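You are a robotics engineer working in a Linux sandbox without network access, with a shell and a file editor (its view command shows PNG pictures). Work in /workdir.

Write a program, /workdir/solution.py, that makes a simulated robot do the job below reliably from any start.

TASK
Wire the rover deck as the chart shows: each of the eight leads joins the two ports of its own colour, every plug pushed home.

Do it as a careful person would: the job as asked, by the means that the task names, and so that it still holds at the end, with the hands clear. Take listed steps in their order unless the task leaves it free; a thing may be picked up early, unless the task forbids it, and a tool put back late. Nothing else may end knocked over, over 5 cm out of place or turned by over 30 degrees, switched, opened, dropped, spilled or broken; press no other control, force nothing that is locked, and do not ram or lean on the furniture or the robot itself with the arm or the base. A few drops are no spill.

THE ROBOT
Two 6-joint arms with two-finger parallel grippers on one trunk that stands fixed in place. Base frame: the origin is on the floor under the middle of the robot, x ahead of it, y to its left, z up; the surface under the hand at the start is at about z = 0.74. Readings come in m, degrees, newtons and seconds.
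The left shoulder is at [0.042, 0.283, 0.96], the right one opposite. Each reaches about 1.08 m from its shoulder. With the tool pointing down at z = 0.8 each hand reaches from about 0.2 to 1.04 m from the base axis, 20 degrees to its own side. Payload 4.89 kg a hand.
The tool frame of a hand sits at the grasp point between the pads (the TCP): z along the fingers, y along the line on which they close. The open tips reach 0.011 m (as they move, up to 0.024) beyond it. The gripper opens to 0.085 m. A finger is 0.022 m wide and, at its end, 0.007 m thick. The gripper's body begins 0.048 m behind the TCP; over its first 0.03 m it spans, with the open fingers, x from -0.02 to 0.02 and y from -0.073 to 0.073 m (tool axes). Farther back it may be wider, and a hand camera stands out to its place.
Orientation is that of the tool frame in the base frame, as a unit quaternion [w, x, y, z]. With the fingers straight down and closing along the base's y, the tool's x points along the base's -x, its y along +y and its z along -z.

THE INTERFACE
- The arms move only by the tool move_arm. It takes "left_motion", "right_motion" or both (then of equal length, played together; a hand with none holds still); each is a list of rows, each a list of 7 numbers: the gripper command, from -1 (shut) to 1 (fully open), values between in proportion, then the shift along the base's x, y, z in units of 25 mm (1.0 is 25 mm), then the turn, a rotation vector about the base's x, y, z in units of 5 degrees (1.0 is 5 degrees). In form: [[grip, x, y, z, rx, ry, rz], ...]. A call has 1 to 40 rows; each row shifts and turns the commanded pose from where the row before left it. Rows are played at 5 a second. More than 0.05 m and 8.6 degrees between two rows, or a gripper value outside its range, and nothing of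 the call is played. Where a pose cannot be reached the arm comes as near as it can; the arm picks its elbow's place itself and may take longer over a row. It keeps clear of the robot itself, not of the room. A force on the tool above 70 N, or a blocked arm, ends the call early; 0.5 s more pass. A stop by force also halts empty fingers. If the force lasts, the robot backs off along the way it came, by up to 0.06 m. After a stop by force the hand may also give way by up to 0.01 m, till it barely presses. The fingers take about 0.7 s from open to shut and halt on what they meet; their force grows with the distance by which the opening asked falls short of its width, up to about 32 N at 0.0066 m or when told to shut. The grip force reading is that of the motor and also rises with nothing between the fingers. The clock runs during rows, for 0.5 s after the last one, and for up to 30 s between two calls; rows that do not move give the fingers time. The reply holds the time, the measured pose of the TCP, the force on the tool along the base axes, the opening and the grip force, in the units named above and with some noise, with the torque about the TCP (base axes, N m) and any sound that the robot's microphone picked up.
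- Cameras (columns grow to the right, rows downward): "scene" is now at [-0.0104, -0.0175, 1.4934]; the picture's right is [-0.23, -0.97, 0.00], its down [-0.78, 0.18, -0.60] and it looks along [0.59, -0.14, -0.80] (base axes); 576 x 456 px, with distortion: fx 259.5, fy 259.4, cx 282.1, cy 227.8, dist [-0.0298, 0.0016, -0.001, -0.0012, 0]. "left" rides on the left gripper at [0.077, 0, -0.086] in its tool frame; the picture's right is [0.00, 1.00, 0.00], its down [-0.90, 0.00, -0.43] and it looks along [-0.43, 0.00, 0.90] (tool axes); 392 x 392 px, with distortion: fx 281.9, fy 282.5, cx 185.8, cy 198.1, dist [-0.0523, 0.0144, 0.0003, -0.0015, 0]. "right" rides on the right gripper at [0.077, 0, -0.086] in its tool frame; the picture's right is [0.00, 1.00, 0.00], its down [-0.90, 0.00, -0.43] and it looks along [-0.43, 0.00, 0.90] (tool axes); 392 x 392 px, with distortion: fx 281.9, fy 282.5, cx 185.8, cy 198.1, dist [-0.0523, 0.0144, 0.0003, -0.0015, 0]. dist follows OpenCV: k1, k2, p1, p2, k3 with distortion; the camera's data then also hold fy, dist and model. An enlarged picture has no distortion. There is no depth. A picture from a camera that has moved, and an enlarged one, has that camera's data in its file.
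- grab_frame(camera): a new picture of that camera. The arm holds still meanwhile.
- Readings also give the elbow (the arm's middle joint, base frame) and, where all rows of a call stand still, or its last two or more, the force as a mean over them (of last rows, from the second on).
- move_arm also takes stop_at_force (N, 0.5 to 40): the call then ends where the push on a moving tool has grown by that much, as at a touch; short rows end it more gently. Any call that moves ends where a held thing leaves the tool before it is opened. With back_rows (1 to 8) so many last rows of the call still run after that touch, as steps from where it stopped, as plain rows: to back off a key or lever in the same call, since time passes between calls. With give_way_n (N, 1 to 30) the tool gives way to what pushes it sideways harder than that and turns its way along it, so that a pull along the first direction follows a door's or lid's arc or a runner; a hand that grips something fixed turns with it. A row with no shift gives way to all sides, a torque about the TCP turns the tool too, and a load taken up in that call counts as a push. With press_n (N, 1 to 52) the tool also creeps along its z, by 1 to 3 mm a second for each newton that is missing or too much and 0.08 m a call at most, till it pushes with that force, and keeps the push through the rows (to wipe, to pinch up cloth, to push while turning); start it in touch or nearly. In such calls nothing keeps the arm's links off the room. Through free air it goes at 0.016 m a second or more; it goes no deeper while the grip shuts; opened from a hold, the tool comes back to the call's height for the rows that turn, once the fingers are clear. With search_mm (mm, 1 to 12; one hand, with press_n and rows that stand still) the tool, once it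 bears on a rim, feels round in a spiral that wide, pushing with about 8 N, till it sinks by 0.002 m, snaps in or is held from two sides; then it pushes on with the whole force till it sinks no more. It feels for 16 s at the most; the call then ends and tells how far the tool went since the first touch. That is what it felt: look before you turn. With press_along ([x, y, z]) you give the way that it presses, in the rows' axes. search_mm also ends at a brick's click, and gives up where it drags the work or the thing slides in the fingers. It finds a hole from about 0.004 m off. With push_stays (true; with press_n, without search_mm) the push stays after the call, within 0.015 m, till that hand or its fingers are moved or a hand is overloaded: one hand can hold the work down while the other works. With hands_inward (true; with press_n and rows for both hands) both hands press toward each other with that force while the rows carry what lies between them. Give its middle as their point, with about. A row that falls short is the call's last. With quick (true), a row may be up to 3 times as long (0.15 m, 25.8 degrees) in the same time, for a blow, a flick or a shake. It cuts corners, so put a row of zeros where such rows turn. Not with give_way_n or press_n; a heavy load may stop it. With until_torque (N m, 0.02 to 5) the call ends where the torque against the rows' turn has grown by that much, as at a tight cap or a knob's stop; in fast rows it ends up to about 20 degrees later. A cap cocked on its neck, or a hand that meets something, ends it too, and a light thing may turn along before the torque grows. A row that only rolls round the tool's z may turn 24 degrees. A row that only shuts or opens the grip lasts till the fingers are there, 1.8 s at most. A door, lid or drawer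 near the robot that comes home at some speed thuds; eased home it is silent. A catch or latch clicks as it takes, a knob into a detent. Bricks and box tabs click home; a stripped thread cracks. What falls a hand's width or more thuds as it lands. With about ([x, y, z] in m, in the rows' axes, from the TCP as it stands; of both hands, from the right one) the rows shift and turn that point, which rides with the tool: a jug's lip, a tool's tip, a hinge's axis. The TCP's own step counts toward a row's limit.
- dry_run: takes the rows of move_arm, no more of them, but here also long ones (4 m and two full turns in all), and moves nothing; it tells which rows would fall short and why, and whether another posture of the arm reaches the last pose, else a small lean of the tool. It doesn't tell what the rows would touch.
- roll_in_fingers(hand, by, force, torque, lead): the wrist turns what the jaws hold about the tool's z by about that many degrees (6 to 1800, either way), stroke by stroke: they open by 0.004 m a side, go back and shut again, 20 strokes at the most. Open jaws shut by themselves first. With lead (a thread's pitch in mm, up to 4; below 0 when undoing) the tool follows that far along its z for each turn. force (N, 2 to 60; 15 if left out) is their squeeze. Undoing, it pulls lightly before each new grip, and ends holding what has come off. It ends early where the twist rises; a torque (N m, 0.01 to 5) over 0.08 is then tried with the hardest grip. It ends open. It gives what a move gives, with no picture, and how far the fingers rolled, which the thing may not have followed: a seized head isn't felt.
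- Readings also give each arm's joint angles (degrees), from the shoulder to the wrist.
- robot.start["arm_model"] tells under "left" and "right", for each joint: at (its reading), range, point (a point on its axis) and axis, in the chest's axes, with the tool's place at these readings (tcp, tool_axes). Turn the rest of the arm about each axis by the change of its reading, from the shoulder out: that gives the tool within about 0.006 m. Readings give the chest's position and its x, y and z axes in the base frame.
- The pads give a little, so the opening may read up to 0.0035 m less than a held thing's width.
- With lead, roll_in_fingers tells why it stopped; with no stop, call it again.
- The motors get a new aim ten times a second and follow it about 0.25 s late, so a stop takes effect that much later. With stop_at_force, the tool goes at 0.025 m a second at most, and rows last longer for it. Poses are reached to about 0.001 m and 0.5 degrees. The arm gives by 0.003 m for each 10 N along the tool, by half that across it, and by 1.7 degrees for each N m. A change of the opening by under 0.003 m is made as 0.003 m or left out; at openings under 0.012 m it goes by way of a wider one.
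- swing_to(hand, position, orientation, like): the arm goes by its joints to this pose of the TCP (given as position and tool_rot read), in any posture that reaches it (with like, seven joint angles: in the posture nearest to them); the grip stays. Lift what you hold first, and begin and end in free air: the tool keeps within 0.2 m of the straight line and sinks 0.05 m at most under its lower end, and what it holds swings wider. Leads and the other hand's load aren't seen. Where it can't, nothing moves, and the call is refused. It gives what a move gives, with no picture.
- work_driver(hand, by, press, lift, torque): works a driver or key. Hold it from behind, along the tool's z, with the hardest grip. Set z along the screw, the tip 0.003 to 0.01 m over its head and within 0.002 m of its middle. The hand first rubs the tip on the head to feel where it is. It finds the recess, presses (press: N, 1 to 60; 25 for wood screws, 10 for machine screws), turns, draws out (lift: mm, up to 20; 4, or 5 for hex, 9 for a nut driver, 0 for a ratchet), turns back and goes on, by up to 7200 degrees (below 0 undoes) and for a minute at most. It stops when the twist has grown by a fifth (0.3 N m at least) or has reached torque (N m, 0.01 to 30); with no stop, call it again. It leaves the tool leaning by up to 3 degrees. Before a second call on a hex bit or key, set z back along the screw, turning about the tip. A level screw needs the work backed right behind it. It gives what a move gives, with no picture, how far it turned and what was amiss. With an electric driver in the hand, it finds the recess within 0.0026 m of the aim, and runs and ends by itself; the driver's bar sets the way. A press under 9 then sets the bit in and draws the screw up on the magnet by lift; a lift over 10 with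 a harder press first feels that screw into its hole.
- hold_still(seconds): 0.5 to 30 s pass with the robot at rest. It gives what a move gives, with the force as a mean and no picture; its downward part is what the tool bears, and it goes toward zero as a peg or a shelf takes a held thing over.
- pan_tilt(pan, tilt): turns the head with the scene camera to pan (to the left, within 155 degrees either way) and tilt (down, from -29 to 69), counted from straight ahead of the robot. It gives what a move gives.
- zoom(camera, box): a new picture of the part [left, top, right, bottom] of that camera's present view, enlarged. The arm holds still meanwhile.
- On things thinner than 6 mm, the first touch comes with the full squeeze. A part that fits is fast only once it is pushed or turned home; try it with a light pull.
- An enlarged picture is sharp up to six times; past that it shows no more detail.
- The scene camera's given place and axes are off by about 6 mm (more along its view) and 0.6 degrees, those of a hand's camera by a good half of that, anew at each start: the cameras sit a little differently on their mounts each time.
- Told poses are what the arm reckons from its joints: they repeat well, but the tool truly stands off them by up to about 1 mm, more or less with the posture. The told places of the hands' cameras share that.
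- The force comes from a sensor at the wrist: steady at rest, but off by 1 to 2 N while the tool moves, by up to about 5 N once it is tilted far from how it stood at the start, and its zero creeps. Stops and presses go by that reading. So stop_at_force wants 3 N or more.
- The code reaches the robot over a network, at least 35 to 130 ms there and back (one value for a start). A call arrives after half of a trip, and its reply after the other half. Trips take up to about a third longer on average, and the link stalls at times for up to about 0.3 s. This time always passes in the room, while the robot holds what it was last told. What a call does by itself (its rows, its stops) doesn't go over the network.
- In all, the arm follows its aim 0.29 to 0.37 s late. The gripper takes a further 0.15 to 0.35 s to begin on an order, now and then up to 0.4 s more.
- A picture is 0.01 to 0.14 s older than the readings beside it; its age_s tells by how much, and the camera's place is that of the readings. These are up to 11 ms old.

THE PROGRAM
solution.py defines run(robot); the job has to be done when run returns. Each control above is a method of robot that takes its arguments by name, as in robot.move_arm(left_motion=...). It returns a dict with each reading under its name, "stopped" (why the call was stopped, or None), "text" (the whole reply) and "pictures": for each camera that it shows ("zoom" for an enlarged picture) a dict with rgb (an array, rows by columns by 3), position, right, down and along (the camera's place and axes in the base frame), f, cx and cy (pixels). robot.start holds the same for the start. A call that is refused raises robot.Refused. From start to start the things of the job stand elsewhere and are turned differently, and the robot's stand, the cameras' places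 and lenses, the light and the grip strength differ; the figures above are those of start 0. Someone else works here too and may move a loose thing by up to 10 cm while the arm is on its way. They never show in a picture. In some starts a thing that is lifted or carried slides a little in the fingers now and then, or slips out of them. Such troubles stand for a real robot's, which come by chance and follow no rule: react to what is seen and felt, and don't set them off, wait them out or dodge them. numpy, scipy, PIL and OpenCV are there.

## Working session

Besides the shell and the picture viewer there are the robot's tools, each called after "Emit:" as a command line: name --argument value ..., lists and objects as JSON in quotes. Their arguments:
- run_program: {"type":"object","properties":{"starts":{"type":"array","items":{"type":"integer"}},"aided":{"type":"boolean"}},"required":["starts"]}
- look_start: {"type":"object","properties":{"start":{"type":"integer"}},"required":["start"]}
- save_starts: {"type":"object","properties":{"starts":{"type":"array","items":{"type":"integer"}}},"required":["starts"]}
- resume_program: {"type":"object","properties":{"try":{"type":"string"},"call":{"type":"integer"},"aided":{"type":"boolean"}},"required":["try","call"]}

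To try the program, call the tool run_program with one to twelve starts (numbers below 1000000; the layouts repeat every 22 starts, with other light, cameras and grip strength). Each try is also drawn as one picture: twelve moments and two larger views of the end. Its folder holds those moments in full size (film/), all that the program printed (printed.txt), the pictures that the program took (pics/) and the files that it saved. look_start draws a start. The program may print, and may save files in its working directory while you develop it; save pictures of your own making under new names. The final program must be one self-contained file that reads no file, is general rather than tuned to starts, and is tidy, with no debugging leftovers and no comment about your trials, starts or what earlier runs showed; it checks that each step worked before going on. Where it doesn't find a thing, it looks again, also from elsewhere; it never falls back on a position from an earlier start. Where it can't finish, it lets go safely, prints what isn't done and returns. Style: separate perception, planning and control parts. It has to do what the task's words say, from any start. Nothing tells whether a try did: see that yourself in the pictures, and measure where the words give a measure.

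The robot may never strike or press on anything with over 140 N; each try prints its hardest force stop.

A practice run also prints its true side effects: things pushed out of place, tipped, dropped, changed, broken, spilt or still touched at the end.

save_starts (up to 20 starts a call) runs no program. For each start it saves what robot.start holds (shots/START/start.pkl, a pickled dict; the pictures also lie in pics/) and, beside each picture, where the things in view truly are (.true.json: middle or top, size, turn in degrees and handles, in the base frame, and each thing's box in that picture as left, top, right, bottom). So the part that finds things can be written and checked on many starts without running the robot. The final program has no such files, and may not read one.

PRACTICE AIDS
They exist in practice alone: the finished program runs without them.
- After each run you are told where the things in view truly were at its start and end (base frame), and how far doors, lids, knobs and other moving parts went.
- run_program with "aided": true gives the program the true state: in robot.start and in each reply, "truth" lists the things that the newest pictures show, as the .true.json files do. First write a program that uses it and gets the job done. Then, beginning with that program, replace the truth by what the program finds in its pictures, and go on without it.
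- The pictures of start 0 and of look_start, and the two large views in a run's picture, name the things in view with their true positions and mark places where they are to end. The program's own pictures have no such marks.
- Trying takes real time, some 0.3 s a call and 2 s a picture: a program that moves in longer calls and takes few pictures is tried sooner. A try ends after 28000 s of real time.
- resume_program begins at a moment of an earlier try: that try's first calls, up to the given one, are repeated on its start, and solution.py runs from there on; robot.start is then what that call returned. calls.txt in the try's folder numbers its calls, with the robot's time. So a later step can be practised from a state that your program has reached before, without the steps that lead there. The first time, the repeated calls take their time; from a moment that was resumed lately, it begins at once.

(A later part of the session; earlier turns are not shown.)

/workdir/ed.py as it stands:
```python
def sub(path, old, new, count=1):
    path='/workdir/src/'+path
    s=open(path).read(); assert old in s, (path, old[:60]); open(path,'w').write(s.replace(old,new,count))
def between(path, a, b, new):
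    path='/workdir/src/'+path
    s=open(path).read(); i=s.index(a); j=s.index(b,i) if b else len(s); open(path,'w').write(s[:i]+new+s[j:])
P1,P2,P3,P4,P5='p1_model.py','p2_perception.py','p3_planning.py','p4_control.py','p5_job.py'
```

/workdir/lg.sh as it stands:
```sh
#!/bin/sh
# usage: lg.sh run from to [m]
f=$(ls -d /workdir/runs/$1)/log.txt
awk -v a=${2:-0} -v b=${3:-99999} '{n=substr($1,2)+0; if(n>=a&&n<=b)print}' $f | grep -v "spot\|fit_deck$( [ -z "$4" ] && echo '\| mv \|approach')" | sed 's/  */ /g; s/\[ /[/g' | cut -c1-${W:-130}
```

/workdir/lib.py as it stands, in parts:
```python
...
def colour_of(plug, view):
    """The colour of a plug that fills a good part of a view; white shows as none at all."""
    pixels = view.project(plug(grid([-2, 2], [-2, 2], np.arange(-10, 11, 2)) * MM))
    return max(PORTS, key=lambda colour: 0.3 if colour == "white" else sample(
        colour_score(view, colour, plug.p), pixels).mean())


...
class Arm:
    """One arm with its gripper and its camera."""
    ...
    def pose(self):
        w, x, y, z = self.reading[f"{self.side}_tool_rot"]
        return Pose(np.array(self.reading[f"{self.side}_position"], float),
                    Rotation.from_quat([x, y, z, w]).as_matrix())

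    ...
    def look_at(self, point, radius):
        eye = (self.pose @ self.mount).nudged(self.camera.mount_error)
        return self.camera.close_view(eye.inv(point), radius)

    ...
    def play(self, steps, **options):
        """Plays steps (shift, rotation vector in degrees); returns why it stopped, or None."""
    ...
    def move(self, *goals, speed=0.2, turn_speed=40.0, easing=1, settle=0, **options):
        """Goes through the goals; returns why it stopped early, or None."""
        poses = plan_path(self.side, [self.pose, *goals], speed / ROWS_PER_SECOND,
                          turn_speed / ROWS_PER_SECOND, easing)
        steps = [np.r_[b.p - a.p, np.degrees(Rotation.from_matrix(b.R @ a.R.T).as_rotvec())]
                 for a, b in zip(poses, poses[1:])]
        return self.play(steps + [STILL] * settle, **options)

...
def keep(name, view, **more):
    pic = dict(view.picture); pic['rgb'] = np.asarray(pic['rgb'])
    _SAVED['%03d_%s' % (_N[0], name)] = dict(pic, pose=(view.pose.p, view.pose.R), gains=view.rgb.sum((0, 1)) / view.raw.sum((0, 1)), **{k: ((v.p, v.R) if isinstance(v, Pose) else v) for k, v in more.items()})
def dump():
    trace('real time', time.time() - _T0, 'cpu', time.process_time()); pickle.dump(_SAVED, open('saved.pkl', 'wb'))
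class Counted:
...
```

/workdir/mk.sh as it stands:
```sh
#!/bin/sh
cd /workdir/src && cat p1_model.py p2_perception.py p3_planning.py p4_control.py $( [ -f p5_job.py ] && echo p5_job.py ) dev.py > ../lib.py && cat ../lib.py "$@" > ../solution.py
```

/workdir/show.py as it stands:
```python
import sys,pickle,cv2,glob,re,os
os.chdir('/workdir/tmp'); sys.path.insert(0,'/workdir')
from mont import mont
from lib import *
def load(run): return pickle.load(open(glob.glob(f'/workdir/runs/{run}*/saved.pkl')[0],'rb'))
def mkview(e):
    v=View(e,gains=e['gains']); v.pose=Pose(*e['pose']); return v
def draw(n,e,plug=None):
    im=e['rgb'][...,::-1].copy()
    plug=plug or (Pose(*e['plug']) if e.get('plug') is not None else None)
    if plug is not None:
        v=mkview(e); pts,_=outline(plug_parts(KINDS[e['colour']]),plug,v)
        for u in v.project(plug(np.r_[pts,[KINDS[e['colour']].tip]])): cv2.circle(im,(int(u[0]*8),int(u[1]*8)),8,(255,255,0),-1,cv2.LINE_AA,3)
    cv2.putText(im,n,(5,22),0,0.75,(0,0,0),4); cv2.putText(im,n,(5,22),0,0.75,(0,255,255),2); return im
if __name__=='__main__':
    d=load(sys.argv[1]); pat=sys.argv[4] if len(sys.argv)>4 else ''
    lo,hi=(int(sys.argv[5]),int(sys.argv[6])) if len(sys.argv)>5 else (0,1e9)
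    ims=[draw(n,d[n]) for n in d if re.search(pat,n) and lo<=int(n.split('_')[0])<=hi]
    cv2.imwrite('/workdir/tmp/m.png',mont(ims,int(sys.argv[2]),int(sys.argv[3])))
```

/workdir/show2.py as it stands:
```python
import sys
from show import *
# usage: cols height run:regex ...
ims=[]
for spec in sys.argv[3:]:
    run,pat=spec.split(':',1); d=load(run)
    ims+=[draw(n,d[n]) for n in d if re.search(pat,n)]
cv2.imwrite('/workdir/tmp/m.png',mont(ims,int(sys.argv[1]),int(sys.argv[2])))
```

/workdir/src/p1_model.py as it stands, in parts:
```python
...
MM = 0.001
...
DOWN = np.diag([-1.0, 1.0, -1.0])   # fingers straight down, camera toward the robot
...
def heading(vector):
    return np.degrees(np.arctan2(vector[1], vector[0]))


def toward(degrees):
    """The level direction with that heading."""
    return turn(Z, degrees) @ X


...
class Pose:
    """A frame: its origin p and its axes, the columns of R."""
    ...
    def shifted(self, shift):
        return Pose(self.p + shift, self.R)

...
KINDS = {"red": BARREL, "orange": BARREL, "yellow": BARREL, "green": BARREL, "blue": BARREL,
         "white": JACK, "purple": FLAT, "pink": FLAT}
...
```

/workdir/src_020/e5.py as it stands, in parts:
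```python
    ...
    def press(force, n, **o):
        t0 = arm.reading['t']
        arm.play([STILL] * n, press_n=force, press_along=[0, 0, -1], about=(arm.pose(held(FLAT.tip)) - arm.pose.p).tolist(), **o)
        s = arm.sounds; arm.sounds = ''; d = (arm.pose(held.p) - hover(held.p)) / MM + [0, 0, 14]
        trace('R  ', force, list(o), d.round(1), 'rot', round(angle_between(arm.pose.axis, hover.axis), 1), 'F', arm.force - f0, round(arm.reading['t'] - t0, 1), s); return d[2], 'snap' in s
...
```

```bash
cd /workdir && python3 show2.py 4 330 '021_start1029:stuck' '021_start4414:stuck' '021_start9903:stuck' '021_start7710:stuck'
```

```text
(no output)
```

View /workdir/tmp/m.png

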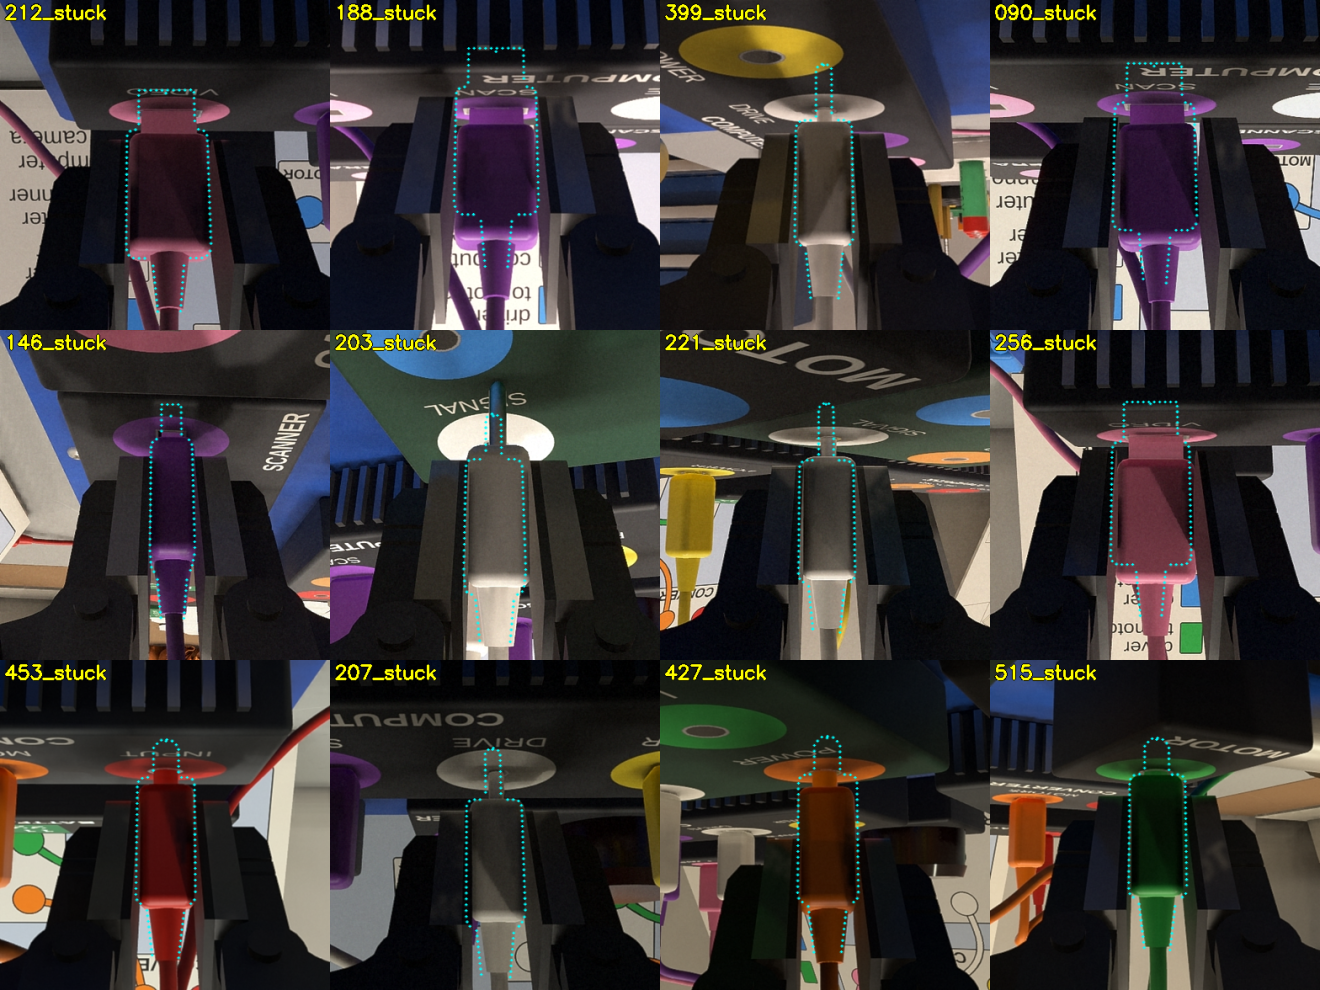

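```bash
cd /workdir && python3 - <<'E'
import re,glob,numpy as np,collections
rows=[]
for f in sorted(glob.glob('/workdir/runs/02[01]*/log.txt')):
    t=0
    for l in open(f):
        if '==== PLUG' in l: c=l.split()[3][:2]+('0' if ',' in l else '1')
        if ' insertion ' in l: lean=l.split()[-1]
        if ' mv ' in l:
            t1=float(l.split()[3])
            if ' ppas ' in l:
                w=np.array(re.search(r'\[\[(.*?)\]',l).group(1).split(','),float)*1e3; a=np.radians(float(lean))
                rows.append((f[23:-8],c,t1-t,w[0]*np.cos(a)+w[1]*np.sin(a),-w[0]*np.sin(a)+w[1]*np.cos(a),w[2],'snap' in l))
            t=t1
T=np.array([r[2] for r in rows]); print(np.histogram(T,[0,4,4.5,5,5.5,6,7,8,10,13,20]))
for r in rows:
    if r[2]>6.5: print('%s %s t%.0f al%.1f ac%.1f z%.1f %s'%r,end=' | ')
print()
for k in ('ye','pu','wh','pi'):
    a=np.array([r[2:6] for r in rows if r[1][:2]==k and r[2]<6.5]); print(k,len(a),a.mean(0).round(1),a.std(0).round(1),a.min(0).round(1),a.max(0).round(1))
E
sed -n 1,60p src/e2.py | grep -n "press\|stop_at" | head; grep -n "press\|stop_at" src/e[1345].py | head
```

```text
(array([ 12,  80, 152,  37,  10,  27,  11,  30,  11,  12]), array([ 0. ,  4. ,  4.5,  5. ,  5.5,  6. ,  7. ,  8. , 10. , 13. , 20. ]))
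1 re1 t9 al0.5 ac0.8 z-7.7 True | 1 gr1 t9 al1.0 ac-0.9 z-7.8 True | 12 ye1 t8 al0.5 ac-0.0 z-7.5 True | 12 pu0 t8 al1.0 ac0.9 z-7.2 True | 12 pi1 t10 al-0.3 ac0.3 z-7.2 True | 13 pu0 t18 al1.4 ac-1.1 z-5.8 False | 13 pi0 t13 al2.0 ac-1.0 z-8.2 True | 16 pu0 t7 al-2.1 ac-0.7 z-9.5 True | 16 pi1 t7 al0.2 ac0.1 z-7.1 True | 17 pu0 t10 al1.5 ac0.4 z-7.4 True | 17 pi0 t7 al0.6 ac0.2 z-7.2 True | 17 bl1 t12 al0.9 ac-0.3 z-7.6 True | 18 ye0 t9 al0.2 ac-0.4 z-7.4 True | 18 pu0 t12 al4.6 ac1.0 z-5.4 False | 18 pi1 t8 al0.6 ac-0.3 z-7.0 True | 18 or1 t9 al1.3 ac1.6 z-7.6 True | 18 gr0 t8 al0.5 ac-0.2 z-7.5 True | 19 pu0 t14 al0.5 ac0.7 z-9.7 True | 2 pi1 t7 al0.3 ac-0.1 z-7.4 True | 2 re1 t8 al0.2 ac0.0 z-7.4 True | 3 pu0 t18 al4.9 ac1.7 z-4.9 False | 3 pu1 t9 al0.7 ac-0.4 z-7.2 True | 3 pi1 t10 al0.1 ac-0.6 z-7.2 True | 3 bl0 t10 al1.6 ac0.5 z-7.8 True | 4 pi0 t7 al0.7 ac0.5 z-7.4 True | 4 or0 t9 al0.6 ac0.1 z-7.3 True | 4 re0 t9 al0.3 ac0.4 z-7.7 True | 4 gr1 t10 al0.6 ac-0.1 z-7.5 True | 1029 pu0 t7 al-2.1 ac-0.3 z-9.6 True | 1029 pi0 t13 al4.8 ac-0.7 z-4.8 False | 1029 pi0 t7 al-2.5 ac-1.3 z-9.5 True | 11009 pu0 t10 al-3.3 ac-0.0 z-10.5 True | 11009 pi0 t12 al-1.1 ac0.7 z-9.8 True | 11009 re0 t9 al1.0 ac0.1 z-7.9 True | 22011 pi0 t7 al-1.8 ac-0.7 z-9.6 True | 22011 pi1 t7 al-2.4 ac0.5 z-9.1 True | 22011 bl0 t9 al-0.1 ac-0.0 z-7.2 True | 22011 bl1 t9 al-0.1 ac0.3 z-6.1 True | 22011 wh1 t7 al-2.2 ac1.4 z-11.3 False | 2204 pi0 t7 al1.0 ac0.2 z-7.3 True | 2204 pi1 t10 al-0.0 ac-0.9 z-8.0 True | 2204 or0 t9 al1.3 ac-0.4 z-7.8 True | 33019 bl1 t9 al0.6 ac0.1 z-7.5 True | 33019 re0 t9 al1.1 ac-0.1 z-7.5 True | 3308 pi1 t7 al0.0 ac0.4 z-6.9 True | 4414 pu0 t16 al8.1 ac-0.8 z-12.7 False | 4414 pu0 t7 al-0.1 ac-0.2 z-7.1 True | 4414 pu1 t12 al-0.9 ac0.4 z-4.4 True | 4414 pi1 t7 al-0.1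 ac0.1 z-7.4 True | 4414 ye1 t10 al0.5 ac1.1 z-7.3 True | 5502 pu1 t7 al0.0 ac0.1 z-7.0 True | 5502 pi1 t7 al-0.0 ac-0.1 z-7.2 True | 5502 re1 t8 al0.7 ac0.2 z-7.6 True | 6601 pi1 t7 al0.3 ac0.1 z-7.3 True | 7710 ye0 t9 al0.5 ac-0.5 z-7.1 True | 7710 ye1 t9 al0.6 ac-0.1 z-7.6 True | 7710 pu1 t9 al1.6 ac-0.5 z-7.2 True | 7710 pi0 t7 al0.9 ac0.2 z-7.2 True | 7710 bl0 t9 al0.6 ac0.6 z-7.6 True | 7710 or1 t18 al6.6 ac-0.1 z-4.2 False | 7710 re0 t10 al1.1 ac-0.1 z-7.4 True | 7710 gr0 t8 al0.7 ac-0.4 z-5.7 False | 8806 ye0 t9 al-0.0 ac-0.5 z-7.5 True | 8806 pu0 t14 al1.6 ac0.6 z-7.3 True | 8806 pi1 t10 al-0.5 ac-0.5 z-7.0 True | 9903 ye1 t8 al1.1 ac0.2 z-7.0 True | 9903 pu0 t18 al6.6 ac-1.5 z-5.3 False | 9903 pu0 t7 al-2.4 ac-0.8 z-9.6 True | 9903 pu1 t8 al0.6 ac-1.6 z-5.0 False | 9903 wh1 t18 al5.6 ac-0.5 z-0.4 False | 9903 pi0 t18 al0.8 ac-0.9 z-5.8 False | 9903 pi1 t11 al0.8 ac0.4 z-7.5 True | 9903 bl1 t9 al0.5 ac0.0 z-7.7 True | 9903 or1 t8 al0.2 ac0.6 z-7.5 True | 9903 re0 t16 al3.3 ac-0.4 z-4.2 False | 9903 gr1 t10 al1.3 ac-0.2 z-7.7 True | 
ye 40 [ 4.7  0.4 -0.2 -7.3] [0.4 0.2 0.2 0.2] [ 4.  -0.  -0.5 -7.9] [ 5.8  1.   0.3 -6.9]
pu 30 [ 5.1  0.1 -0.1 -7.5] [0.7 0.6 0.3 0.9] [ 3.8 -1.5 -1.1 -9.7] [ 6.4  0.7  0.4 -6.4]
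wh 49 [  4.3   0.5  -0.  -10.7] [0.3 0.8 0.3 1.6] [  3.5  -2.3  -1.  -14. ] [ 4.9  2.1  0.9 -6.1]
pi 25 [ 5.   0.2 -0.1 -7.9] [0.6 0.6 0.4 1.1] [  3.9  -1.7  -0.8 -11.8] [ 6.4  0.9  0.9 -6.5]
39:        arm.move(T.shifted(0.09 * Z - 0.04 * X), speed=0.1); arm.move(T.shifted((kind.pin_length + 0.008) * Z), speed=0.08, settle=2, stop_at_force=10)
46:        arm.move(arm.pose.shifted(-(kind.pin_length + 0.01) * Z), speed=0.01, stop_at_force=18)
50:            arm.play([np.zeros(6)] * 5, press_n=24, press_along=[0, 0, -1], search_mm=4)
src/e1.py:51:        arm.move(arm.pose.shifted(-0.012 * Z), speed=0.01, stop_at_force=4)
src/e1.py:52:        arm.play([np.zeros(6)] * 5, press_n=24, press_along=[0, 0, -1], search_mm=4)
src/e1.py:58:    arm.move(T.shifted(0.05 * Z)); arm.move(T.shifted(0.008 * Z)); arm.move(T.shifted(-0.004 * Z), speed=0.006, stop_at_force=3); trace('floor', (arm.pose.p - T.p) / MM)
src/e1.py:68:    arm.move(arm.pose.shifted(0.02 * Z), stop_at_force=20)
src/e1.py:78:    arm.move(T.shifted(0.15 * Z)); arm.move(T.shifted(0.01 * Z), speed=0.1); arm.move(T, stop_at_force=5, settle=1); arm.grip(0)
src/e1.py:84:    arm.move(T1.shifted(0.008 * Z), speed=0.08); arm.move(T1.shifted(-0.006 * Z), speed=0.006, stop_at_force=3); trace('plate', (arm.pose.p - T1.p) / MM)
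src/e4.py:16:        arm.play([STILL] * 2, press_n=n, press_along=[0, 0, -1], search_mm=5, about=about); rep(name); trace(tool_angles(side, arm.pose), arm.reading['t']); back()
src/e5.py:8:    def press(force, n, **o):
src/e5.py:10:        arm.play([STILL] * n, press_n=force, press_along=[0, 0, -1], about=(arm.pose(held(FLAT.tip)) - arm.pose.p).tolist(), **o)
src/e5.py:17:        gap, _ = press(7, 6)
```

```bash
cd /workdir && cat src/e5.py; cat > src/e6.py <<'E'
def run(robot):
    robot = Counted(robot)
    side = 'left' if robot.start['left_position'][2] < 0.95 else 'right'
    arm = Arm(robot, side); arm.opening = 0
    tip = np.array([-6, 0, 27]) * MM + arm.pose.R.T @ (-22 * MM * Z)
    p0 = arm.pose(tip); R0 = arm.pose.R
    def rep(name): print(name, arm.reading['t'], (arm.pose(tip) - p0) / MM, np.degrees(Rotation.from_matrix(arm.pose.R @ R0.T).as_rotvec()), arm.force, arm.width, arm.sounds)
    rep('start')
    arm.press(tip, 7, 6); rep('7')
    arm.press(tip, 26, 7); rep('26')
    arm.press(tip, 3, 5); rep('3')
    dump()
E
./mk.sh e6.py
```

```text
def run(robot):
    try: exp(Counted(robot))
    finally: dump()
def exp(robot):
    side = 'right'
    arm = Arm(robot, side); arm.opening = 0; hover = arm.pose
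    held = held_pose(45, 5 * MM, 0); f0 = arm.force; lean = toward(heading(-hover.axis)); lat = np.cross(Z, lean)
    def press(force, n, **o):
        t0 = arm.reading['t']
        arm.play([STILL] * n, press_n=force, press_along=[0, 0, -1], about=(arm.pose(held(FLAT.tip)) - arm.pose.p).tolist(), **o)
        s = arm.sounds; arm.sounds = ''; d = (arm.pose(held.p) - hover(held.p)) / MM + [0, 0, 14]
        trace('R  ', force, list(o), d.round(1), 'rot', round(angle_between(arm.pose.axis, hover.axis), 1), 'F', arm.force - f0, round(arm.reading['t'] - t0, 1), s); return d[2], 'snap' in s
    def back():
        arm.move(arm.pose.shifted(0.012 * Z), speed=0.02); arm.move(hover, speed=0.02); arm.sounds = ''
    for a, b, o in ((0, 0, {}), (1.5, 0, {}), (-1.5, 0.7, {}), (0, 0, dict(give_way_n=3)), (-1.5, 0.7, dict(give_way_n=3)), (3.5, 0, {}), (-3, -1, {})):
        arm.move(hover.shifted((a * lean + b * lat) * MM), speed=0.02); trace('R', a, b)
        gap, _ = press(7, 6)
        if gap < 6.5: gap, ok = press(26, 6, **o)
        else: gap, ok = press(26, 2, search_mm=5)
        if not ok and gap < 6.5: press(32, 6)
        back()
```

Emit:
resume_program --try "021_start4414" --call 186

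```text
start 4414: the program ran to its end; ended at 345 s after 5 calls; force stops 0; side effects: wd purple lead a is still touched; picture: runs/022_start4414/film.png
truly, at the start (base frame, m): red lead middle [0.749, 0.243, 0.743]; red plug middle [0.626, 0.252, 0.746], turned -93.0 degrees; red plug middle [0.873, 0.238, 0.746], turned -93.0 degrees; orange lead middle [0.618, 0.223, 0.743]; orange plug middle [0.494, 0.227, 0.746], turned -91.0 degrees; orange plug middle [0.741, 0.223, 0.746], turned -91.0 degrees; yellow lead middle [0.623, 0.162, 0.743]; yellow plug middle [0.499, 0.166, 0.746], turned -90.0 degrees; yellow plug middle [0.746, 0.163, 0.746], turned -90.0 degrees; green lead middle [0.645, 0.12, 0.743]; green plug middle [0.521, 0.123, 0.746], turned -90.0 degrees; green plug middle [0.769, 0.122, 0.746], turned -90.0 degrees; blue lead middle [0.683, -0.289, 0.743]; blue plug middle [0.559, -0.291, 0.746], turned -90.0 degrees; blue plug middle [0.807, -0.292, 0.746], turned -90.0 degrees; white lead middle [0.657, -0.373, 0.743]
truly, at the end (base frame, m): red lead middle [0.749, 0.243, 0.743]; red plug middle [0.626, 0.252, 0.746], turned -93.0 degrees; red plug middle [0.873, 0.238, 0.746], turned -93.0 degrees; orange lead middle [0.618, 0.223, 0.743]; orange plug middle [0.494, 0.227, 0.746], turned -91.0 degrees; orange plug middle [0.741, 0.223, 0.746], turned -91.0 degrees; yellow lead middle [0.705, 0.056, 0.808]; yellow plug middle [0.703, 0.158, 0.752], turned -179.0 degrees; yellow plug middle [0.679, -0.015, 0.808], turned 164.0 degrees; green lead middle [0.645, 0.12, 0.743]; green plug middle [0.521, 0.123, 0.746], turned -90.0 degrees; green plug middle [0.769, 0.122, 0.746], turned -90.0 degrees; blue lead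 middle [0.683, -0.289, 0.743]; blue plug middle [0.807, -0.292, 0.746], turned -90.0 degrees; white lead middle [0.665, -0.34, 0.743]; white plug middle [0.791, -0.339, 0.746], turned -86.0 degrees
start 338.5 [0. 0. 0.] [0. 0. 0.] [-1.8 -1.   0.8] 0.0176 
7 340.5 [ 0.1  -0.2  -4.91] [-0.   -0.47  0.  ] [-2.8 -1.7  7.7] 0.0176 
26 342.7 [ 0.59 -0.   -5.19] [-0.  -1.7  0. ] [-2.5 -2.1 25. ] 0.0176 
3 344.5 [ 0.83 -0.1  -4.85] [-0.   -0.36  0.  ] [-0.7 -1.2  3.6] 0.0176
```

Emit:
resume_program --try "021_start9903" --call 88

```text
start 9903: the program ran to its end; ended at 189 s after 5 calls; force stops 0; side effects: wd purple lead a is still touched; picture: runs/023_start9903/film.png
truly, at the start (base frame, m): red lead middle [0.674, 0.176, 0.743]; red plug middle [0.563, 0.232, 0.746], turned -115.0 degrees; red plug middle [0.786, 0.126, 0.746], turned -115.0 degrees; orange lead middle [0.569, 0.19, 0.744]; orange plug middle [0.445, 0.191, 0.746], turned -89.0 degrees; orange plug middle [0.693, 0.195, 0.746], turned -88.0 degrees; yellow lead middle [0.516, 0.156, 0.743]; yellow plug middle [0.392, 0.162, 0.746], turned -92.0 degrees; yellow plug middle [0.639, 0.154, 0.746], turned -92.0 degrees; green lead middle [0.562, 0.098, 0.743]; green plug middle [0.439, 0.086, 0.746], turned -83.0 degrees; green plug middle [0.684, 0.115, 0.746], turned -83.0 degrees; blue lead middle [0.566, -0.325, 0.743]; blue plug middle [0.442, -0.325, 0.746], turned -91.0 degrees; blue plug middle [0.689, -0.329, 0.746], turned -91.0 degrees; white lead middle [0.549, -0.372, 0.743]
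truly, at the end (base frame, m): red lead middle [0.674, 0.176, 0.743]; red plug middle [0.563, 0.232, 0.746], turned -115.0 degrees; red plug middle [0.786, 0.126, 0.746], turned -115.0 degrees; orange lead middle [0.569, 0.19, 0.744]; orange plug middle [0.445, 0.191, 0.746], turned -89.0 degrees; orange plug middle [0.693, 0.195, 0.746], turned -88.0 degrees; yellow lead middle [0.588, -0.095, 0.875]; yellow plug middle [0.579, -0.065, 0.808], turned 0.0 degrees; yellow plug middle [0.579, -0.139, 0.811], turned 90.0 degrees; green lead middle [0.562, 0.098, 0.743]; green plug middle [0.439, 0.086, 0.746], turned -83.0 degrees; green plug middle [0.684, 0.115, 0.746], turned -83.0 degrees; blue plug middle [0.689, -0.329, 0.746], turned -91.0 degrees; white plug middle [0.674, -0.383, 0.746], turned -94.0 degrees; purple lead middle [0.614, -0.256, 0.802]; purple plug middle [0.578, -0.219, 0.81], turned -91.0 degrees
start 183.8 [0. 0. 0.] [0. 0. 0.] [-2.5  1.   0. ] 0.0171 
7 185.7 [ 0.36  0.   -7.83] [ 0.   -0.41 -0.  ] [-1.8  1.1  6.8] 0.0171 
26 187.8 [  0.61  -0.12 -14.57] [-0.02 -1.74 -0.26] [-3.5  0.6 26. ] 0.0171 snap
3 189.5 [  0.43  -0.4  -14.65] [-0.06 -0.36 -0.15] [-1.8  2.3  3. ] 0.0171 snap
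```

```bash
cd /workdir && for s in "7710 205" "8806 163" "4414 397" "9903 219" "22011 567"; do set -- $s; ./lg.sh 021_start$1 $2 $2 m | cut -c1-80; done; cat > src/e6.py <<'E'
def run(robot):
    robot = Counted(robot)
    side = 'left' if robot.start['left_position'][2] < 0.95 else 'right'
    arm = Arm(robot, side); arm.opening = 0
    v = arm.look_at(arm.pose(np.array([-4, 0, 25]) * MM), 0.036)
    colour = colour_of(Pose(arm.pose(np.array([-4, 0, 25]) * MM), DOWN), v); kind = KINDS[colour]
    tip = np.array([-5, 0, 26]) * MM + arm.pose.R.T @ (-kind.tip)
    hover = arm.pose; lean = toward(heading(-hover.axis)); f0 = arm.force
    p0 = hover(tip) - (kind.pin_length + 5 * MM) * Z; B = np.array([lean, np.cross(Z, lean), Z])
    def rep(name):
        d = B @ (arm.pose(tip) - p0)
        print(colour, name, (d / MM).round(1), (B @ (arm.force - f0)).round(), arm.sounds); return d[2]
    for off in (0, -1.5, 1.5, -3, 3):
        if off: arm.move(arm.pose.shifted(0.008 * Z), hover.shifted(off * MM * lean), speed=0.02)
        arm.press(tip, 7, 6); rep('%s 7' % off)
        arm.press(tip, 26, 6); gap = rep('26')
        if 'snap' in arm.sounds: break
        if gap < kind.pin_length - 2 * MM:
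            ax = arm.pose.R[:, 1]
            for n, s in ((4, 1), (8, -1), (4, 1)):
                arm.play([np.r_[0, 0, 0, ax * 1.25 * s]] * n, press_n=26, press_along=[0, 0, -1], about=(arm.pose.R @ tip).tolist()); rep('rock')
                if 'snap' in arm.sounds: break
            break
    arm.press(tip, 3, 5); rep('3')
    dump()
E
./mk.sh e6.py
```

```text
[205] mv r 420.4 27 [512.8 -79.3 843.6] [0. -41. -0.] F [0.3 -0.8 -0.5] w 12.0 
[163] mv r 341.4 23 [509.3 -129.4 842.7] [-1. -42. 0.] F [0.8 0.4 0.4] w 12.0 
[397] mv r 775.4 10 [684.3 -109.2 841.1] [-105. -48. -0.] F [2.4 -0.7 -1.3] w 12
[219] mv r 479.7 6 [490.2 -165. 837.8] [44. -49. 0.] F [-1.6 0.9 0.7] w 11.9 
[567] mv r 1125.5 6 [447.5 -24. 841.7] [75. -38. -0.] F [1.4 -0.2 -0.6] w 12.0 
```

Emit:
resume_program --try "021_start4414" --call 186

```text
start 4414: the program ran to its end; ended at 367 s after 18 calls; force stops 0; side effects: wd purple lead a is still touched; picture: runs/024_start4414/film.png
truly, at the start (base frame, m): red lead middle [0.749, 0.243, 0.743]; red plug middle [0.626, 0.252, 0.746], turned -93.0 degrees; red plug middle [0.873, 0.238, 0.746], turned -93.0 degrees; orange lead middle [0.618, 0.223, 0.743]; orange plug middle [0.494, 0.227, 0.746], turned -91.0 degrees; orange plug middle [0.741, 0.223, 0.746], turned -91.0 degrees; yellow lead middle [0.623, 0.162, 0.743]; yellow plug middle [0.499, 0.166, 0.746], turned -90.0 degrees; yellow plug middle [0.746, 0.163, 0.746], turned -90.0 degrees; green lead middle [0.645, 0.12, 0.743]; green plug middle [0.521, 0.123, 0.746], turned -90.0 degrees; green plug middle [0.769, 0.122, 0.746], turned -90.0 degrees; blue lead middle [0.683, -0.289, 0.743]; blue plug middle [0.559, -0.291, 0.746], turned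 -90.0 degrees; blue plug middle [0.807, -0.292, 0.746], turned -90.0 degrees; white lead middle [0.657, -0.373, 0.743]
truly, at the end (base frame, m): red lead middle [0.749, 0.243, 0.743]; red plug middle [0.626, 0.252, 0.746], turned -93.0 degrees; red plug middle [0.873, 0.238, 0.746], turned -93.0 degrees; orange lead middle [0.618, 0.223, 0.743]; orange plug middle [0.494, 0.227, 0.746], turned -91.0 degrees; orange plug middle [0.741, 0.223, 0.746], turned -91.0 degrees; yellow lead middle [0.705, 0.056, 0.808]; yellow plug middle [0.703, 0.158, 0.752], turned -179.0 degrees; yellow plug middle [0.679, -0.015, 0.808], turned 164.0 degrees; green lead middle [0.645, 0.12, 0.743]; green plug middle [0.521, 0.123, 0.746], turned -90.0 degrees; green plug middle [0.769, 0.122, 0.746], turned -90.0 degrees; blue lead middle [0.683, -0.289, 0.743]; white lead middle [0.665, -0.34, 0.743]; white plug middle [0.791, -0.339, 0.746], turned -86.0 degrees; purple lead middle [0.716, -0.216, 0.802]
purple 0 7 [-0.1  0.2  9.1] [1. 1. 7.] 
purple 26 [-0.6 -0.1  8.9] [ 1.  1. 24.] 
purple -1.5 7 [-0.7 -0.1  9. ] [0. 1. 8.] 
purple 26 [-3.2 -0.4  8.1] [-0.  1. 24.] 
purple 1.5 7 [ 2.1 -0.1  7.9] [-4. -1.  7.] 
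purple 26 [ 2.5 -0.1  7.8] [-0. -1. 25.] 
purple -3 7 [-1.1 -0.1  7.5] [ 2. -2.  5.] 
purple 26 [-2.9 -0.   6.4] [ 1. -2. 22.] 
purple rock [-4.2  0.1  3.9] [-3. -1. 21.] 
purple rock [-5.   0.   3.6] [-5. -1. 25.] 
purple rock [-4.2  0.1  1.9] [-3.  0. 24.] 
purple 3 [-2.8  0.6  1.8] [-3. -1.  3.]
```

Emit:
resume_program --try "021_start7710" --call 205

```text
start 7710: the program ran to its end; ended at 432 s after 8 calls; force stops 0; side effects: wd white lead b is still touched; picture: runs/025_start7710/film.png
truly, at the start (base frame, m): red lead middle [0.466, 0.325, 0.743]; red plug middle [0.343, 0.317, 0.746], turned -85.0 degrees; red plug middle [0.589, 0.338, 0.746], turned -85.0 degrees; orange lead middle [0.57, 0.279, 0.743]; orange plug middle [0.451, 0.246, 0.746], turned -74.0 degrees; orange plug middle [0.688, 0.317, 0.746], turned -73.0 degrees; yellow lead middle [0.498, 0.257, 0.743]; yellow plug middle [0.374, 0.264, 0.746], turned -91.0 degrees; yellow plug middle [0.621, 0.252, 0.746], turned -93.0 degrees; green lead middle [0.479, 0.217, 0.743]; green plug middle [0.356, 0.231, 0.746], turned -96.0 degrees; green plug middle [0.603, 0.207, 0.746], turned -96.0 degrees; blue lead middle [0.481, -0.219, 0.743]; blue plug middle [0.357, -0.214, 0.746], turned -93.0 degrees; blue plug middle [0.604, -0.228, 0.746], turned -93.0 degrees; white lead middle [0.476, -0.263, 0.743]
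truly, at the end (base frame, m): red lead middle [0.466, 0.325, 0.743]; red plug middle [0.343, 0.317, 0.746], turned -85.0 degrees; red plug middle [0.589, 0.338, 0.746], turned -85.0 degrees; orange lead middle [0.573, 0.241, 0.743]; orange plug middle [0.455, 0.235, 0.746], turned -102.0 degrees; orange plug middle [0.677, 0.301, 0.746], turned -53.0 degrees; yellow lead middle [0.538, 0.003, 0.875]; yellow plug middle [0.529, 0.035, 0.808], turned 0.0 degrees; yellow plug middle [0.529, -0.039, 0.81], turned 91.0 degrees; green lead middle [0.479, 0.216, 0.743]; green plug middle [0.356, 0.231, 0.746], turned -96.0 degrees; green plug middle [0.603, 0.207, 0.746], turned -95.0 degrees; blue lead middle [0.481, -0.219, 0.743]; blue plug middle [0.604, -0.228, 0.746], turned -93.0 degrees; white lead middle [0.543, -0.143, 0.816]; white plug middle [0.504, -0.235, 0.754], turned 15.0 degrees
white 0 7 [-2.3 -0.8 11.2] [-5. -1.  2.] 
white 26 [-1.8 -0.7  7.3] [-1.  3. 27.] 
white rock [ 0.  -1.   6.6] [ 7.  2. 27.] 
white rock [-0.9 -0.8  0.4] [ 0.  1. 20.] snap
white 3 [-0.8 -0.7  0.4] [-0. -0.  3.] snap
```

Emit:
resume_program --try "021_start8806" --call 163

```text
start 8806: the program ran to its end; ended at 358 s after 11 calls; force stops 0; side effects: wd white lead b is still touched; picture: runs/026_start8806/film.png
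truly, at the start (base frame, m): red lead middle [0.568, 0.198, 0.743]; red plug middle [0.445, 0.198, 0.746], turned -89.0 degrees; red plug middle [0.692, 0.202, 0.746], turned -89.0 degrees; orange lead middle [0.499, 0.225, 0.743]; orange plug middle [0.376, 0.239, 0.746], turned -95.0 degrees; orange plug middle [0.622, 0.216, 0.746], turned -95.0 degrees; yellow lead middle [0.507, 0.164, 0.743]; yellow plug middle [0.384, 0.163, 0.746], turned -89.0 degrees; yellow plug middle [0.631, 0.169, 0.746], turned -89.0 degrees; green lead middle [0.487, 0.115, 0.743]; green plug middle [0.363, 0.112, 0.746], turned -88.0 degrees; green plug middle [0.61, 0.122, 0.746], turned -88.0 degrees; blue lead middle [0.566, -0.275, 0.743]; blue plug middle [0.443, -0.282, 0.746], turned -87.0 degrees; blue plug middle [0.69, -0.271, 0.746], turned -87.0 degrees; white lead middle [0.497, -0.296, 0.743]
truly, at the end (base frame, m): red lead middle [0.569, 0.185, 0.743]; red plug middle [0.447, 0.196, 0.746], turned -101.0 degrees; red plug middle [0.69, 0.201, 0.746], turned -82.0 degrees; orange lead middle [0.499, 0.225, 0.743]; orange plug middle [0.376, 0.239, 0.746], turned -95.0 degrees; orange plug middle [0.622, 0.216, 0.746], turned -95.0 degrees; yellow lead middle [0.537, -0.046, 0.875]; yellow plug middle [0.529, -0.015, 0.808], turned 0.0 degrees; yellow plug middle [0.529, -0.089, 0.81], turned 90.0 degrees; green lead middle [0.487, 0.115, 0.743]; green plug middle [0.363, 0.112, 0.746], turned -88.0 degrees; green plug middle [0.61, 0.122, 0.746], turned -88.0 degrees; blue lead middle [0.566, -0.275, 0.743]; white lead middle [0.552, -0.189, 0.812]; white plug middle [0.523, -0.285, 0.752], turned 16.0 degrees; white plug middle [0.529, -0.129, 0.808], turned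 89.0 degrees
white 0 7 [ 0.   0.3 15.3] [1. 1. 6.] 
white 26 [-0.   0.3 15.4] [ 4.  3. 25.] 
white -1.5 7 [-3.  -0.1 11.7] [-3.  1.  3.] 
white 26 [-3.2 -0.1  7.7] [ 2.  3. 24.] 
white rock [-1.5 -0.1  7. ] [ 7.  4. 27.] 
white rock [-2.6 -0.2  1.4] [-1.  3. 21.] snap
white 3 [-2.5 -0.2  1.4] [-1.  2.  2.] snap
```

Emit:
resume_program --try "021_start1029" --call 210

```text
start 1029: the program ran to its end; ended at 446 s after 18 calls; force stops 0; side effects: wd pink lead a is still touched; picture: runs/027_start1029/film.png
truly, at the start (base frame, m): red lead middle [0.479, 0.211, 0.743]; red plug middle [0.355, 0.204, 0.746], turned -86.0 degrees; red plug middle [0.602, 0.222, 0.746], turned -86.0 degrees; orange lead middle [0.559, 0.167, 0.743]; orange plug middle [0.438, 0.194, 0.746], turned -95.0 degrees; orange plug middle [0.679, 0.139, 0.746], turned -100.0 degrees; yellow lead middle [0.498, 0.166, 0.745]; yellow plug middle [0.376, 0.147, 0.746], turned -83.0 degrees; yellow plug middle [0.618, 0.194, 0.746], turned -79.0 degrees; green lead middle [0.446, 0.074, 0.743]; green plug middle [0.323, 0.073, 0.746], turned -88.0 degrees; green plug middle [0.57, 0.08, 0.746], turned -88.0 degrees; blue lead middle [0.416, -0.328, 0.743]; blue plug middle [0.293, -0.329, 0.746], turned -90.0 degrees; blue plug middle [0.54, -0.331, 0.746], turned -90.0 degrees; white lead middle [0.446, -0.373, 0.743]
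truly, at the end (base frame, m): red lead middle [0.479, 0.211, 0.743]; red plug middle [0.355, 0.204, 0.746], turned -86.0 degrees; red plug middle [0.602, 0.222, 0.746], turned -86.0 degrees; orange lead middle [0.558, 0.162, 0.743]; orange plug middle [0.439, 0.193, 0.746], turned -103.0 degrees; orange plug middle [0.679, 0.139, 0.746], turned -100.0 degrees; yellow lead middle [0.487, -0.093, 0.874]; yellow plug middle [0.479, -0.065, 0.808], turned 0.0 degrees; yellow plug middle [0.479, -0.139, 0.81], turned 90.0 degrees; green lead middle [0.446, 0.074, 0.743]; green plug middle [0.323, 0.073, 0.746], turned -88.0 degrees; green plug middle [0.57, 0.08, 0.746], turned -88.0 degrees; blue lead middle [0.416, -0.328, 0.743]; blue plug middle [0.54, -0.331, 0.746], turned -90.0 degrees; white lead middle [0.457, -0.187, 0.85]; white plug middle [0.479, -0.179, 0.808], turned -105.0 degrees
pink 0 7 [-0.1 -0.2  9.4] [ 1. -0.  8.] 
pink 26 [-0.   0.   9.2] [ 4.  1. 26.] 
pink -1.5 7 [-0.6 -0.4  9.2] [ 3. -1.  5.] 
pink 26 [-0.6 -0.3  9.1] [ 3.  0. 25.] 
pink 1.5 7 [-0.3 -0.5  9.2] [-2.  1.  7.] 
pink 26 [-0.4 -0.2  9.1] [ 1.  1. 25.] 
pink -3 7 [-0.9 -0.2  9.1] [ 2. -1.  6.] 
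pink 26 [-1.6 -0.1  9. ] [ 5. -1. 25.] 
pink 3 7 [2.2 0.2 9. ] [0. 1. 8.] 
pink 26 [2.2 0.2 9. ] [ 2.  1. 25.] 
pink 3 [2.1 0.3 9. ] [-0.  1.  3.]
```

Emit:
resume_program --try "021_start9903" --call 254

```text
start 9903: the program ran to its end; ended at 564 s after 6 calls; force stops 0; side effects: wd pink lead b is still touched; picture: runs/028_start9903/film.png
truly, at the start (base frame, m): red lead middle [0.674, 0.176, 0.743]; red plug middle [0.563, 0.232, 0.746], turned -115.0 degrees; red plug middle [0.786, 0.126, 0.746], turned -115.0 degrees; orange lead middle [0.569, 0.19, 0.744]; orange plug middle [0.445, 0.191, 0.746], turned -89.0 degrees; orange plug middle [0.693, 0.195, 0.746], turned -88.0 degrees; yellow lead middle [0.516, 0.156, 0.743]; yellow plug middle [0.392, 0.162, 0.746], turned -92.0 degrees; yellow plug middle [0.639, 0.154, 0.746], turned -92.0 degrees; green lead middle [0.562, 0.098, 0.743]; green plug middle [0.439, 0.086, 0.746], turned -83.0 degrees; green plug middle [0.684, 0.115, 0.746], turned -83.0 degrees; blue lead middle [0.566, -0.325, 0.743]; blue plug middle [0.442, -0.325, 0.746], turned -91.0 degrees; blue plug middle [0.689, -0.329, 0.746], turned -91.0 degrees; white lead middle [0.549, -0.372, 0.743]
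truly, at the end (base frame, m): red lead middle [0.674, 0.176, 0.743]; red plug middle [0.563, 0.232, 0.746], turned -115.0 degrees; red plug middle [0.786, 0.126, 0.746], turned -115.0 degrees; orange lead middle [0.569, 0.19, 0.744]; orange plug middle [0.445, 0.191, 0.746], turned -89.0 degrees; orange plug middle [0.693, 0.195, 0.746], turned -88.0 degrees; yellow lead middle [0.588, -0.095, 0.875]; yellow plug middle [0.579, -0.065, 0.808], turned 0.0 degrees; yellow plug middle [0.579, -0.139, 0.811], turned 90.0 degrees; green lead middle [0.562, 0.098, 0.743]; green plug middle [0.439, 0.086, 0.746], turned -83.0 degrees; green plug middle [0.684, 0.115, 0.746], turned -83.0 degrees; blue lead middle [0.565, -0.321, 0.743]; blue plug middle [0.689, -0.328, 0.746], turned -97.0 degrees; white lead middle [0.556, -0.183, 0.849]; white plug middle [0.579, -0.179, 0.808], turned -106.0 degrees
pink 0 7 [-0.2 -0.1  7.8] [ 1. -0.  5.] 
pink 26 [-0.2 -0.3 -1.1] [ 2.  1. 11.] snap
pink 3 [-0.1 -0.3 -1.1] [-0.  0.  4.] snap
```

```bash
cd /workdir && python3 - <<'E'
from ed import *
sub('e6.py',"        if off: arm.move(arm.pose.shifted(0.008 * Z), hover.shifted(off * MM * lean), speed=0.02)\n","""        if off:
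            arm.move(arm.pose.shifted(0.014 * Z), speed=0.025, settle=1); arm.move(hover.shifted(off * MM * lean), speed=0.02, settle=1); rep('at')
""")
E
./mk.sh e6.py
```

```text
(no output)
```

Emit:
resume_program --try "021_start4414" --call 186

```text
start 4414: the program ran to its end; ended at 372 s after 22 calls; force stops 0; side effects: wd purple lead a is still touched; picture: runs/029_start4414/film.png
truly, at the start (base frame, m): red lead middle [0.749, 0.243, 0.743]; red plug middle [0.626, 0.252, 0.746], turned -93.0 degrees; red plug middle [0.873, 0.238, 0.746], turned -93.0 degrees; orange lead middle [0.618, 0.223, 0.743]; orange plug middle [0.494, 0.227, 0.746], turned -91.0 degrees; orange plug middle [0.741, 0.223, 0.746], turned -91.0 degrees; yellow lead middle [0.623, 0.162, 0.743]; yellow plug middle [0.499, 0.166, 0.746], turned -90.0 degrees; yellow plug middle [0.746, 0.163, 0.746], turned -90.0 degrees; green lead middle [0.645, 0.12, 0.743]; green plug middle [0.521, 0.123, 0.746], turned -90.0 degrees; green plug middle [0.769, 0.122, 0.746], turned -90.0 degrees; blue lead middle [0.683, -0.289, 0.743]; blue plug middle [0.559, -0.291, 0.746], turned -90.0 degrees; blue plug middle [0.807, -0.292, 0.746], turned -90.0 degrees; white lead middle [0.657, -0.373, 0.743]
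truly, at the end (base frame, m): red lead middle [0.749, 0.243, 0.743]; red plug middle [0.626, 0.252, 0.746], turned -93.0 degrees; red plug middle [0.873, 0.238, 0.746], turned -93.0 degrees; orange lead middle [0.618, 0.223, 0.743]; orange plug middle [0.494, 0.227, 0.746], turned -91.0 degrees; orange plug middle [0.741, 0.223, 0.746], turned -91.0 degrees; yellow lead middle [0.705, 0.056, 0.808]; yellow plug middle [0.703, 0.158, 0.752], turned -179.0 degrees; yellow plug middle [0.679, -0.015, 0.808], turned 164.0 degrees; green lead middle [0.645, 0.12, 0.743]; green plug middle [0.521, 0.123, 0.746], turned -90.0 degrees; green plug middle [0.769, 0.122, 0.746], turned -90.0 degrees; blue lead middle [0.683, -0.289, 0.743]; white lead middle [0.665, -0.34, 0.743]; white plug middle [0.791, -0.339, 0.746], turned -86.0 degrees; purple lead middle [0.711, -0.214, 0.805]
purple 0 7 [-0.1  0.2  9.1] [1. 1. 7.] 
purple 26 [-0.6 -0.1  8.9] [ 1.  1. 25.] 
purple at [-1.2 -0.  14. ] [ 0.  0. -1.] 
purple -1.5 7 [-1.5 -0.2  8.9] [0. 1. 7.] 
purple 26 [-2.9  0.3  8.4] [ 1.  2. 26.] 
purple at [ 1.   0.1 13.8] [ 0. -0. -2.] 
purple 1.5 7 [0.6 0.  8.6] [ 0. -0.  7.] 
purple 26 [ 0.3 -1.1  8.4] [ 1.  1. 26.] 
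purple at [-3.  -0.2 13.9] [-0.  0. -1.] 
purple -3 7 [-3.1  0.1  8.1] [1. 1. 8.] 
purple 26 [-4.   0.4  7.7] [ 1.  2. 24.] 
purple at [ 2.3 -0.1 14.2] [-0.  0. -1.] 
purple 3 7 [2.6 0.  7.5] [-0.  0.  7.] 
purple 26 [ 2.2 -0.5  7.1] [ 2.  1. 23.] 
purple 3 [ 2.3 -0.4  7.1] [-1. -0.  1.]
```

Emit:
resume_program --try "021_start1029" --call 210

```text
start 1029: the program ran to its end; ended at 444 s after 18 calls; force stops 0; side effects: wd pink lead a is still touched; picture: runs/030_start1029/film.png
truly, at the start (base frame, m): red lead middle [0.479, 0.211, 0.743]; red plug middle [0.355, 0.204, 0.746], turned -86.0 degrees; red plug middle [0.602, 0.222, 0.746], turned -86.0 degrees; orange lead middle [0.559, 0.167, 0.743]; orange plug middle [0.438, 0.194, 0.746], turned -95.0 degrees; orange plug middle [0.679, 0.139, 0.746], turned -100.0 degrees; yellow lead middle [0.498, 0.166, 0.745]; yellow plug middle [0.376, 0.147, 0.746], turned -83.0 degrees; yellow plug middle [0.618, 0.194, 0.746], turned -79.0 degrees; green lead middle [0.446, 0.074, 0.743]; green plug middle [0.323, 0.073, 0.746], turned -88.0 degrees; green plug middle [0.57, 0.08, 0.746], turned -88.0 degrees; blue lead middle [0.416, -0.328, 0.743]; blue plug middle [0.293, -0.329, 0.746], turned -90.0 degrees; blue plug middle [0.54, -0.331, 0.746], turned -90.0 degrees; white lead middle [0.446, -0.373, 0.743]
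truly, at the end (base frame, m): red lead middle [0.479, 0.211, 0.743]; red plug middle [0.355, 0.204, 0.746], turned -86.0 degrees; red plug middle [0.602, 0.222, 0.746], turned -86.0 degrees; orange lead middle [0.558, 0.162, 0.743]; orange plug middle [0.439, 0.193, 0.746], turned -103.0 degrees; orange plug middle [0.679, 0.139, 0.746], turned -100.0 degrees; yellow lead middle [0.487, -0.093, 0.874]; yellow plug middle [0.479, -0.065, 0.808], turned 0.0 degrees; yellow plug middle [0.479, -0.139, 0.81], turned 90.0 degrees; green lead middle [0.446, 0.074, 0.743]; green plug middle [0.323, 0.073, 0.746], turned -88.0 degrees; green plug middle [0.57, 0.08, 0.746], turned -88.0 degrees; blue lead middle [0.416, -0.328, 0.743]; blue plug middle [0.54, -0.331, 0.746], turned -90.0 degrees; white lead middle [0.457, -0.187, 0.85]; white plug middle [0.479, -0.179, 0.808], turned -105.0 degrees
pink 0 7 [-0.1 -0.5  9.4] [0. 1. 6.] 
pink 26 [-0.  -0.2  9.2] [ 4.  1. 26.] 
pink at [-1.1  0.1 14.1] [ 1.  0. -0.] 
pink -1.5 7 [-1.2  0.7  9.1] [1. 0. 8.] 
pink 26 [-1.4  0.5  9. ] [ 4. -1. 24.] 
pink at [ 1.2  0.2 14. ] [ 1. -0. -0.] 
pink 1.5 7 [1.3 0.3 9.2] [ 1. -0.  8.] 
pink 26 [1.1 0.2 9.1] [ 3.  0. 26.] 
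pink at [-3.  -0.4 14.6] [ 1. -0. -0.] 
pink -3 7 [-3.2 -0.5  8.4] [-1. -1.  5.] 
pink 26 [-3.2 -1.   0.1] [ 0. -2. 20.] snap
pink 3 [-3.2 -1.2  0. ] [-0. -3.  5.] snap
```

```bash
cd /workdir && ./lg.sh 021_start4414 170 187 m | grep -v "w 8[45]" | cut -c1-110; python3 - <<'E'
from ed import *
between('e6.py',"    for off in","    arm.press(tip, 3, 5)","""    arm.press(tip, 7, 6); rep('7')
    keep('stuck', arm.look_at(p0 + 0.02 * Z, 0.03))
    for n, s in ((5, 1), (10, -1), (5, 1)):
        arm.play([np.r_[0, 0, 0, Z * 2 * s]] * n, press_n=8, press_along=[0, 0, -1], about=(arm.pose.R @ tip).tolist()); gap = rep('twist %s' % arm.width)
        if gap < 7.5 * MM: break
    arm.press(tip, 26, 6); rep('26')
""")
E
./mk.sh e6.py
```

```text
[170] located purple [45.6 -331. 3.7] yaw 176 pitch 1 roll 1 0.834
[170] grasp 10.932 ('c(-6.0,26.9) a45 r-8', 23, [-12.0, 44.0, -11.0]) cable 7
[176] located purple [293.3 -342.3 4.6] yaw -3 pitch 1 roll 1 0.835
[176] grasp inf None cable 8
[177] mv r 306.9 13 [630.7 -399.6 796.8] [-11. 45. -11.] F [0.9 1.5 -0.6] w 22.9 
[178] mv r 309.2 8 [631.6 -403.9 767.5] [-12. 44. -11.] F [0.1 2.1 0. ] w 22.9 s 
[179] mv r 310.8 2 [631.6 -403.8 767.6] [-12. 44. -11.] F [0.5 2.3 0. ] w 17.6 
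[180] mv r 314.2 13 [686.3 -322.8 1032.1] [-12. 45. -12.] F [1. 1.4 -1.6] w 17.6 
[181] mv r 319.3 21 [706.8 -273.3 1032.2] [-105. 0. -35.] F [0.5 1. -1.4] w 17.6 
[183] measured c(-6.0,26.9) a45 r0 -> c(-6.3,29.1) a45 r0 [58.88 35.14]
[183] insertion 4.013 cable 270 lean 180
[183] approach [[108.0, -264.0, 219.0], [108.0, -214.0, 159.0], [108.0, -154.0, 129.0], [108.0, -102.0, 119.0]
[184] mv r 327.2 27 [649.9 -345.3 964.6] [-42. -52. 53.] F [-2.6 0.4 0.2] w 17.6 
[185] mv r 332.2 21 [650.1 -182.2 863.6] [-41. -52. 53.] F [-3.1 -0.4 0.4] w 17.6 
[186] mv r 337.4 22 [653.2 -169.5 839.4] [-0. -45. -0.] F [-1.6 -0.9 0.9] w 17.6 
[187] mv r 353.0 2 [644.7 -168.7 821.5] [-0. -48. 0.] F [-0.7 -1.4 3.6] w 16.7 ppas [[-0.0081, 0.0008, -0.0127
[187] gap 26 [-8.2 0.59 -2.15] 3 
```

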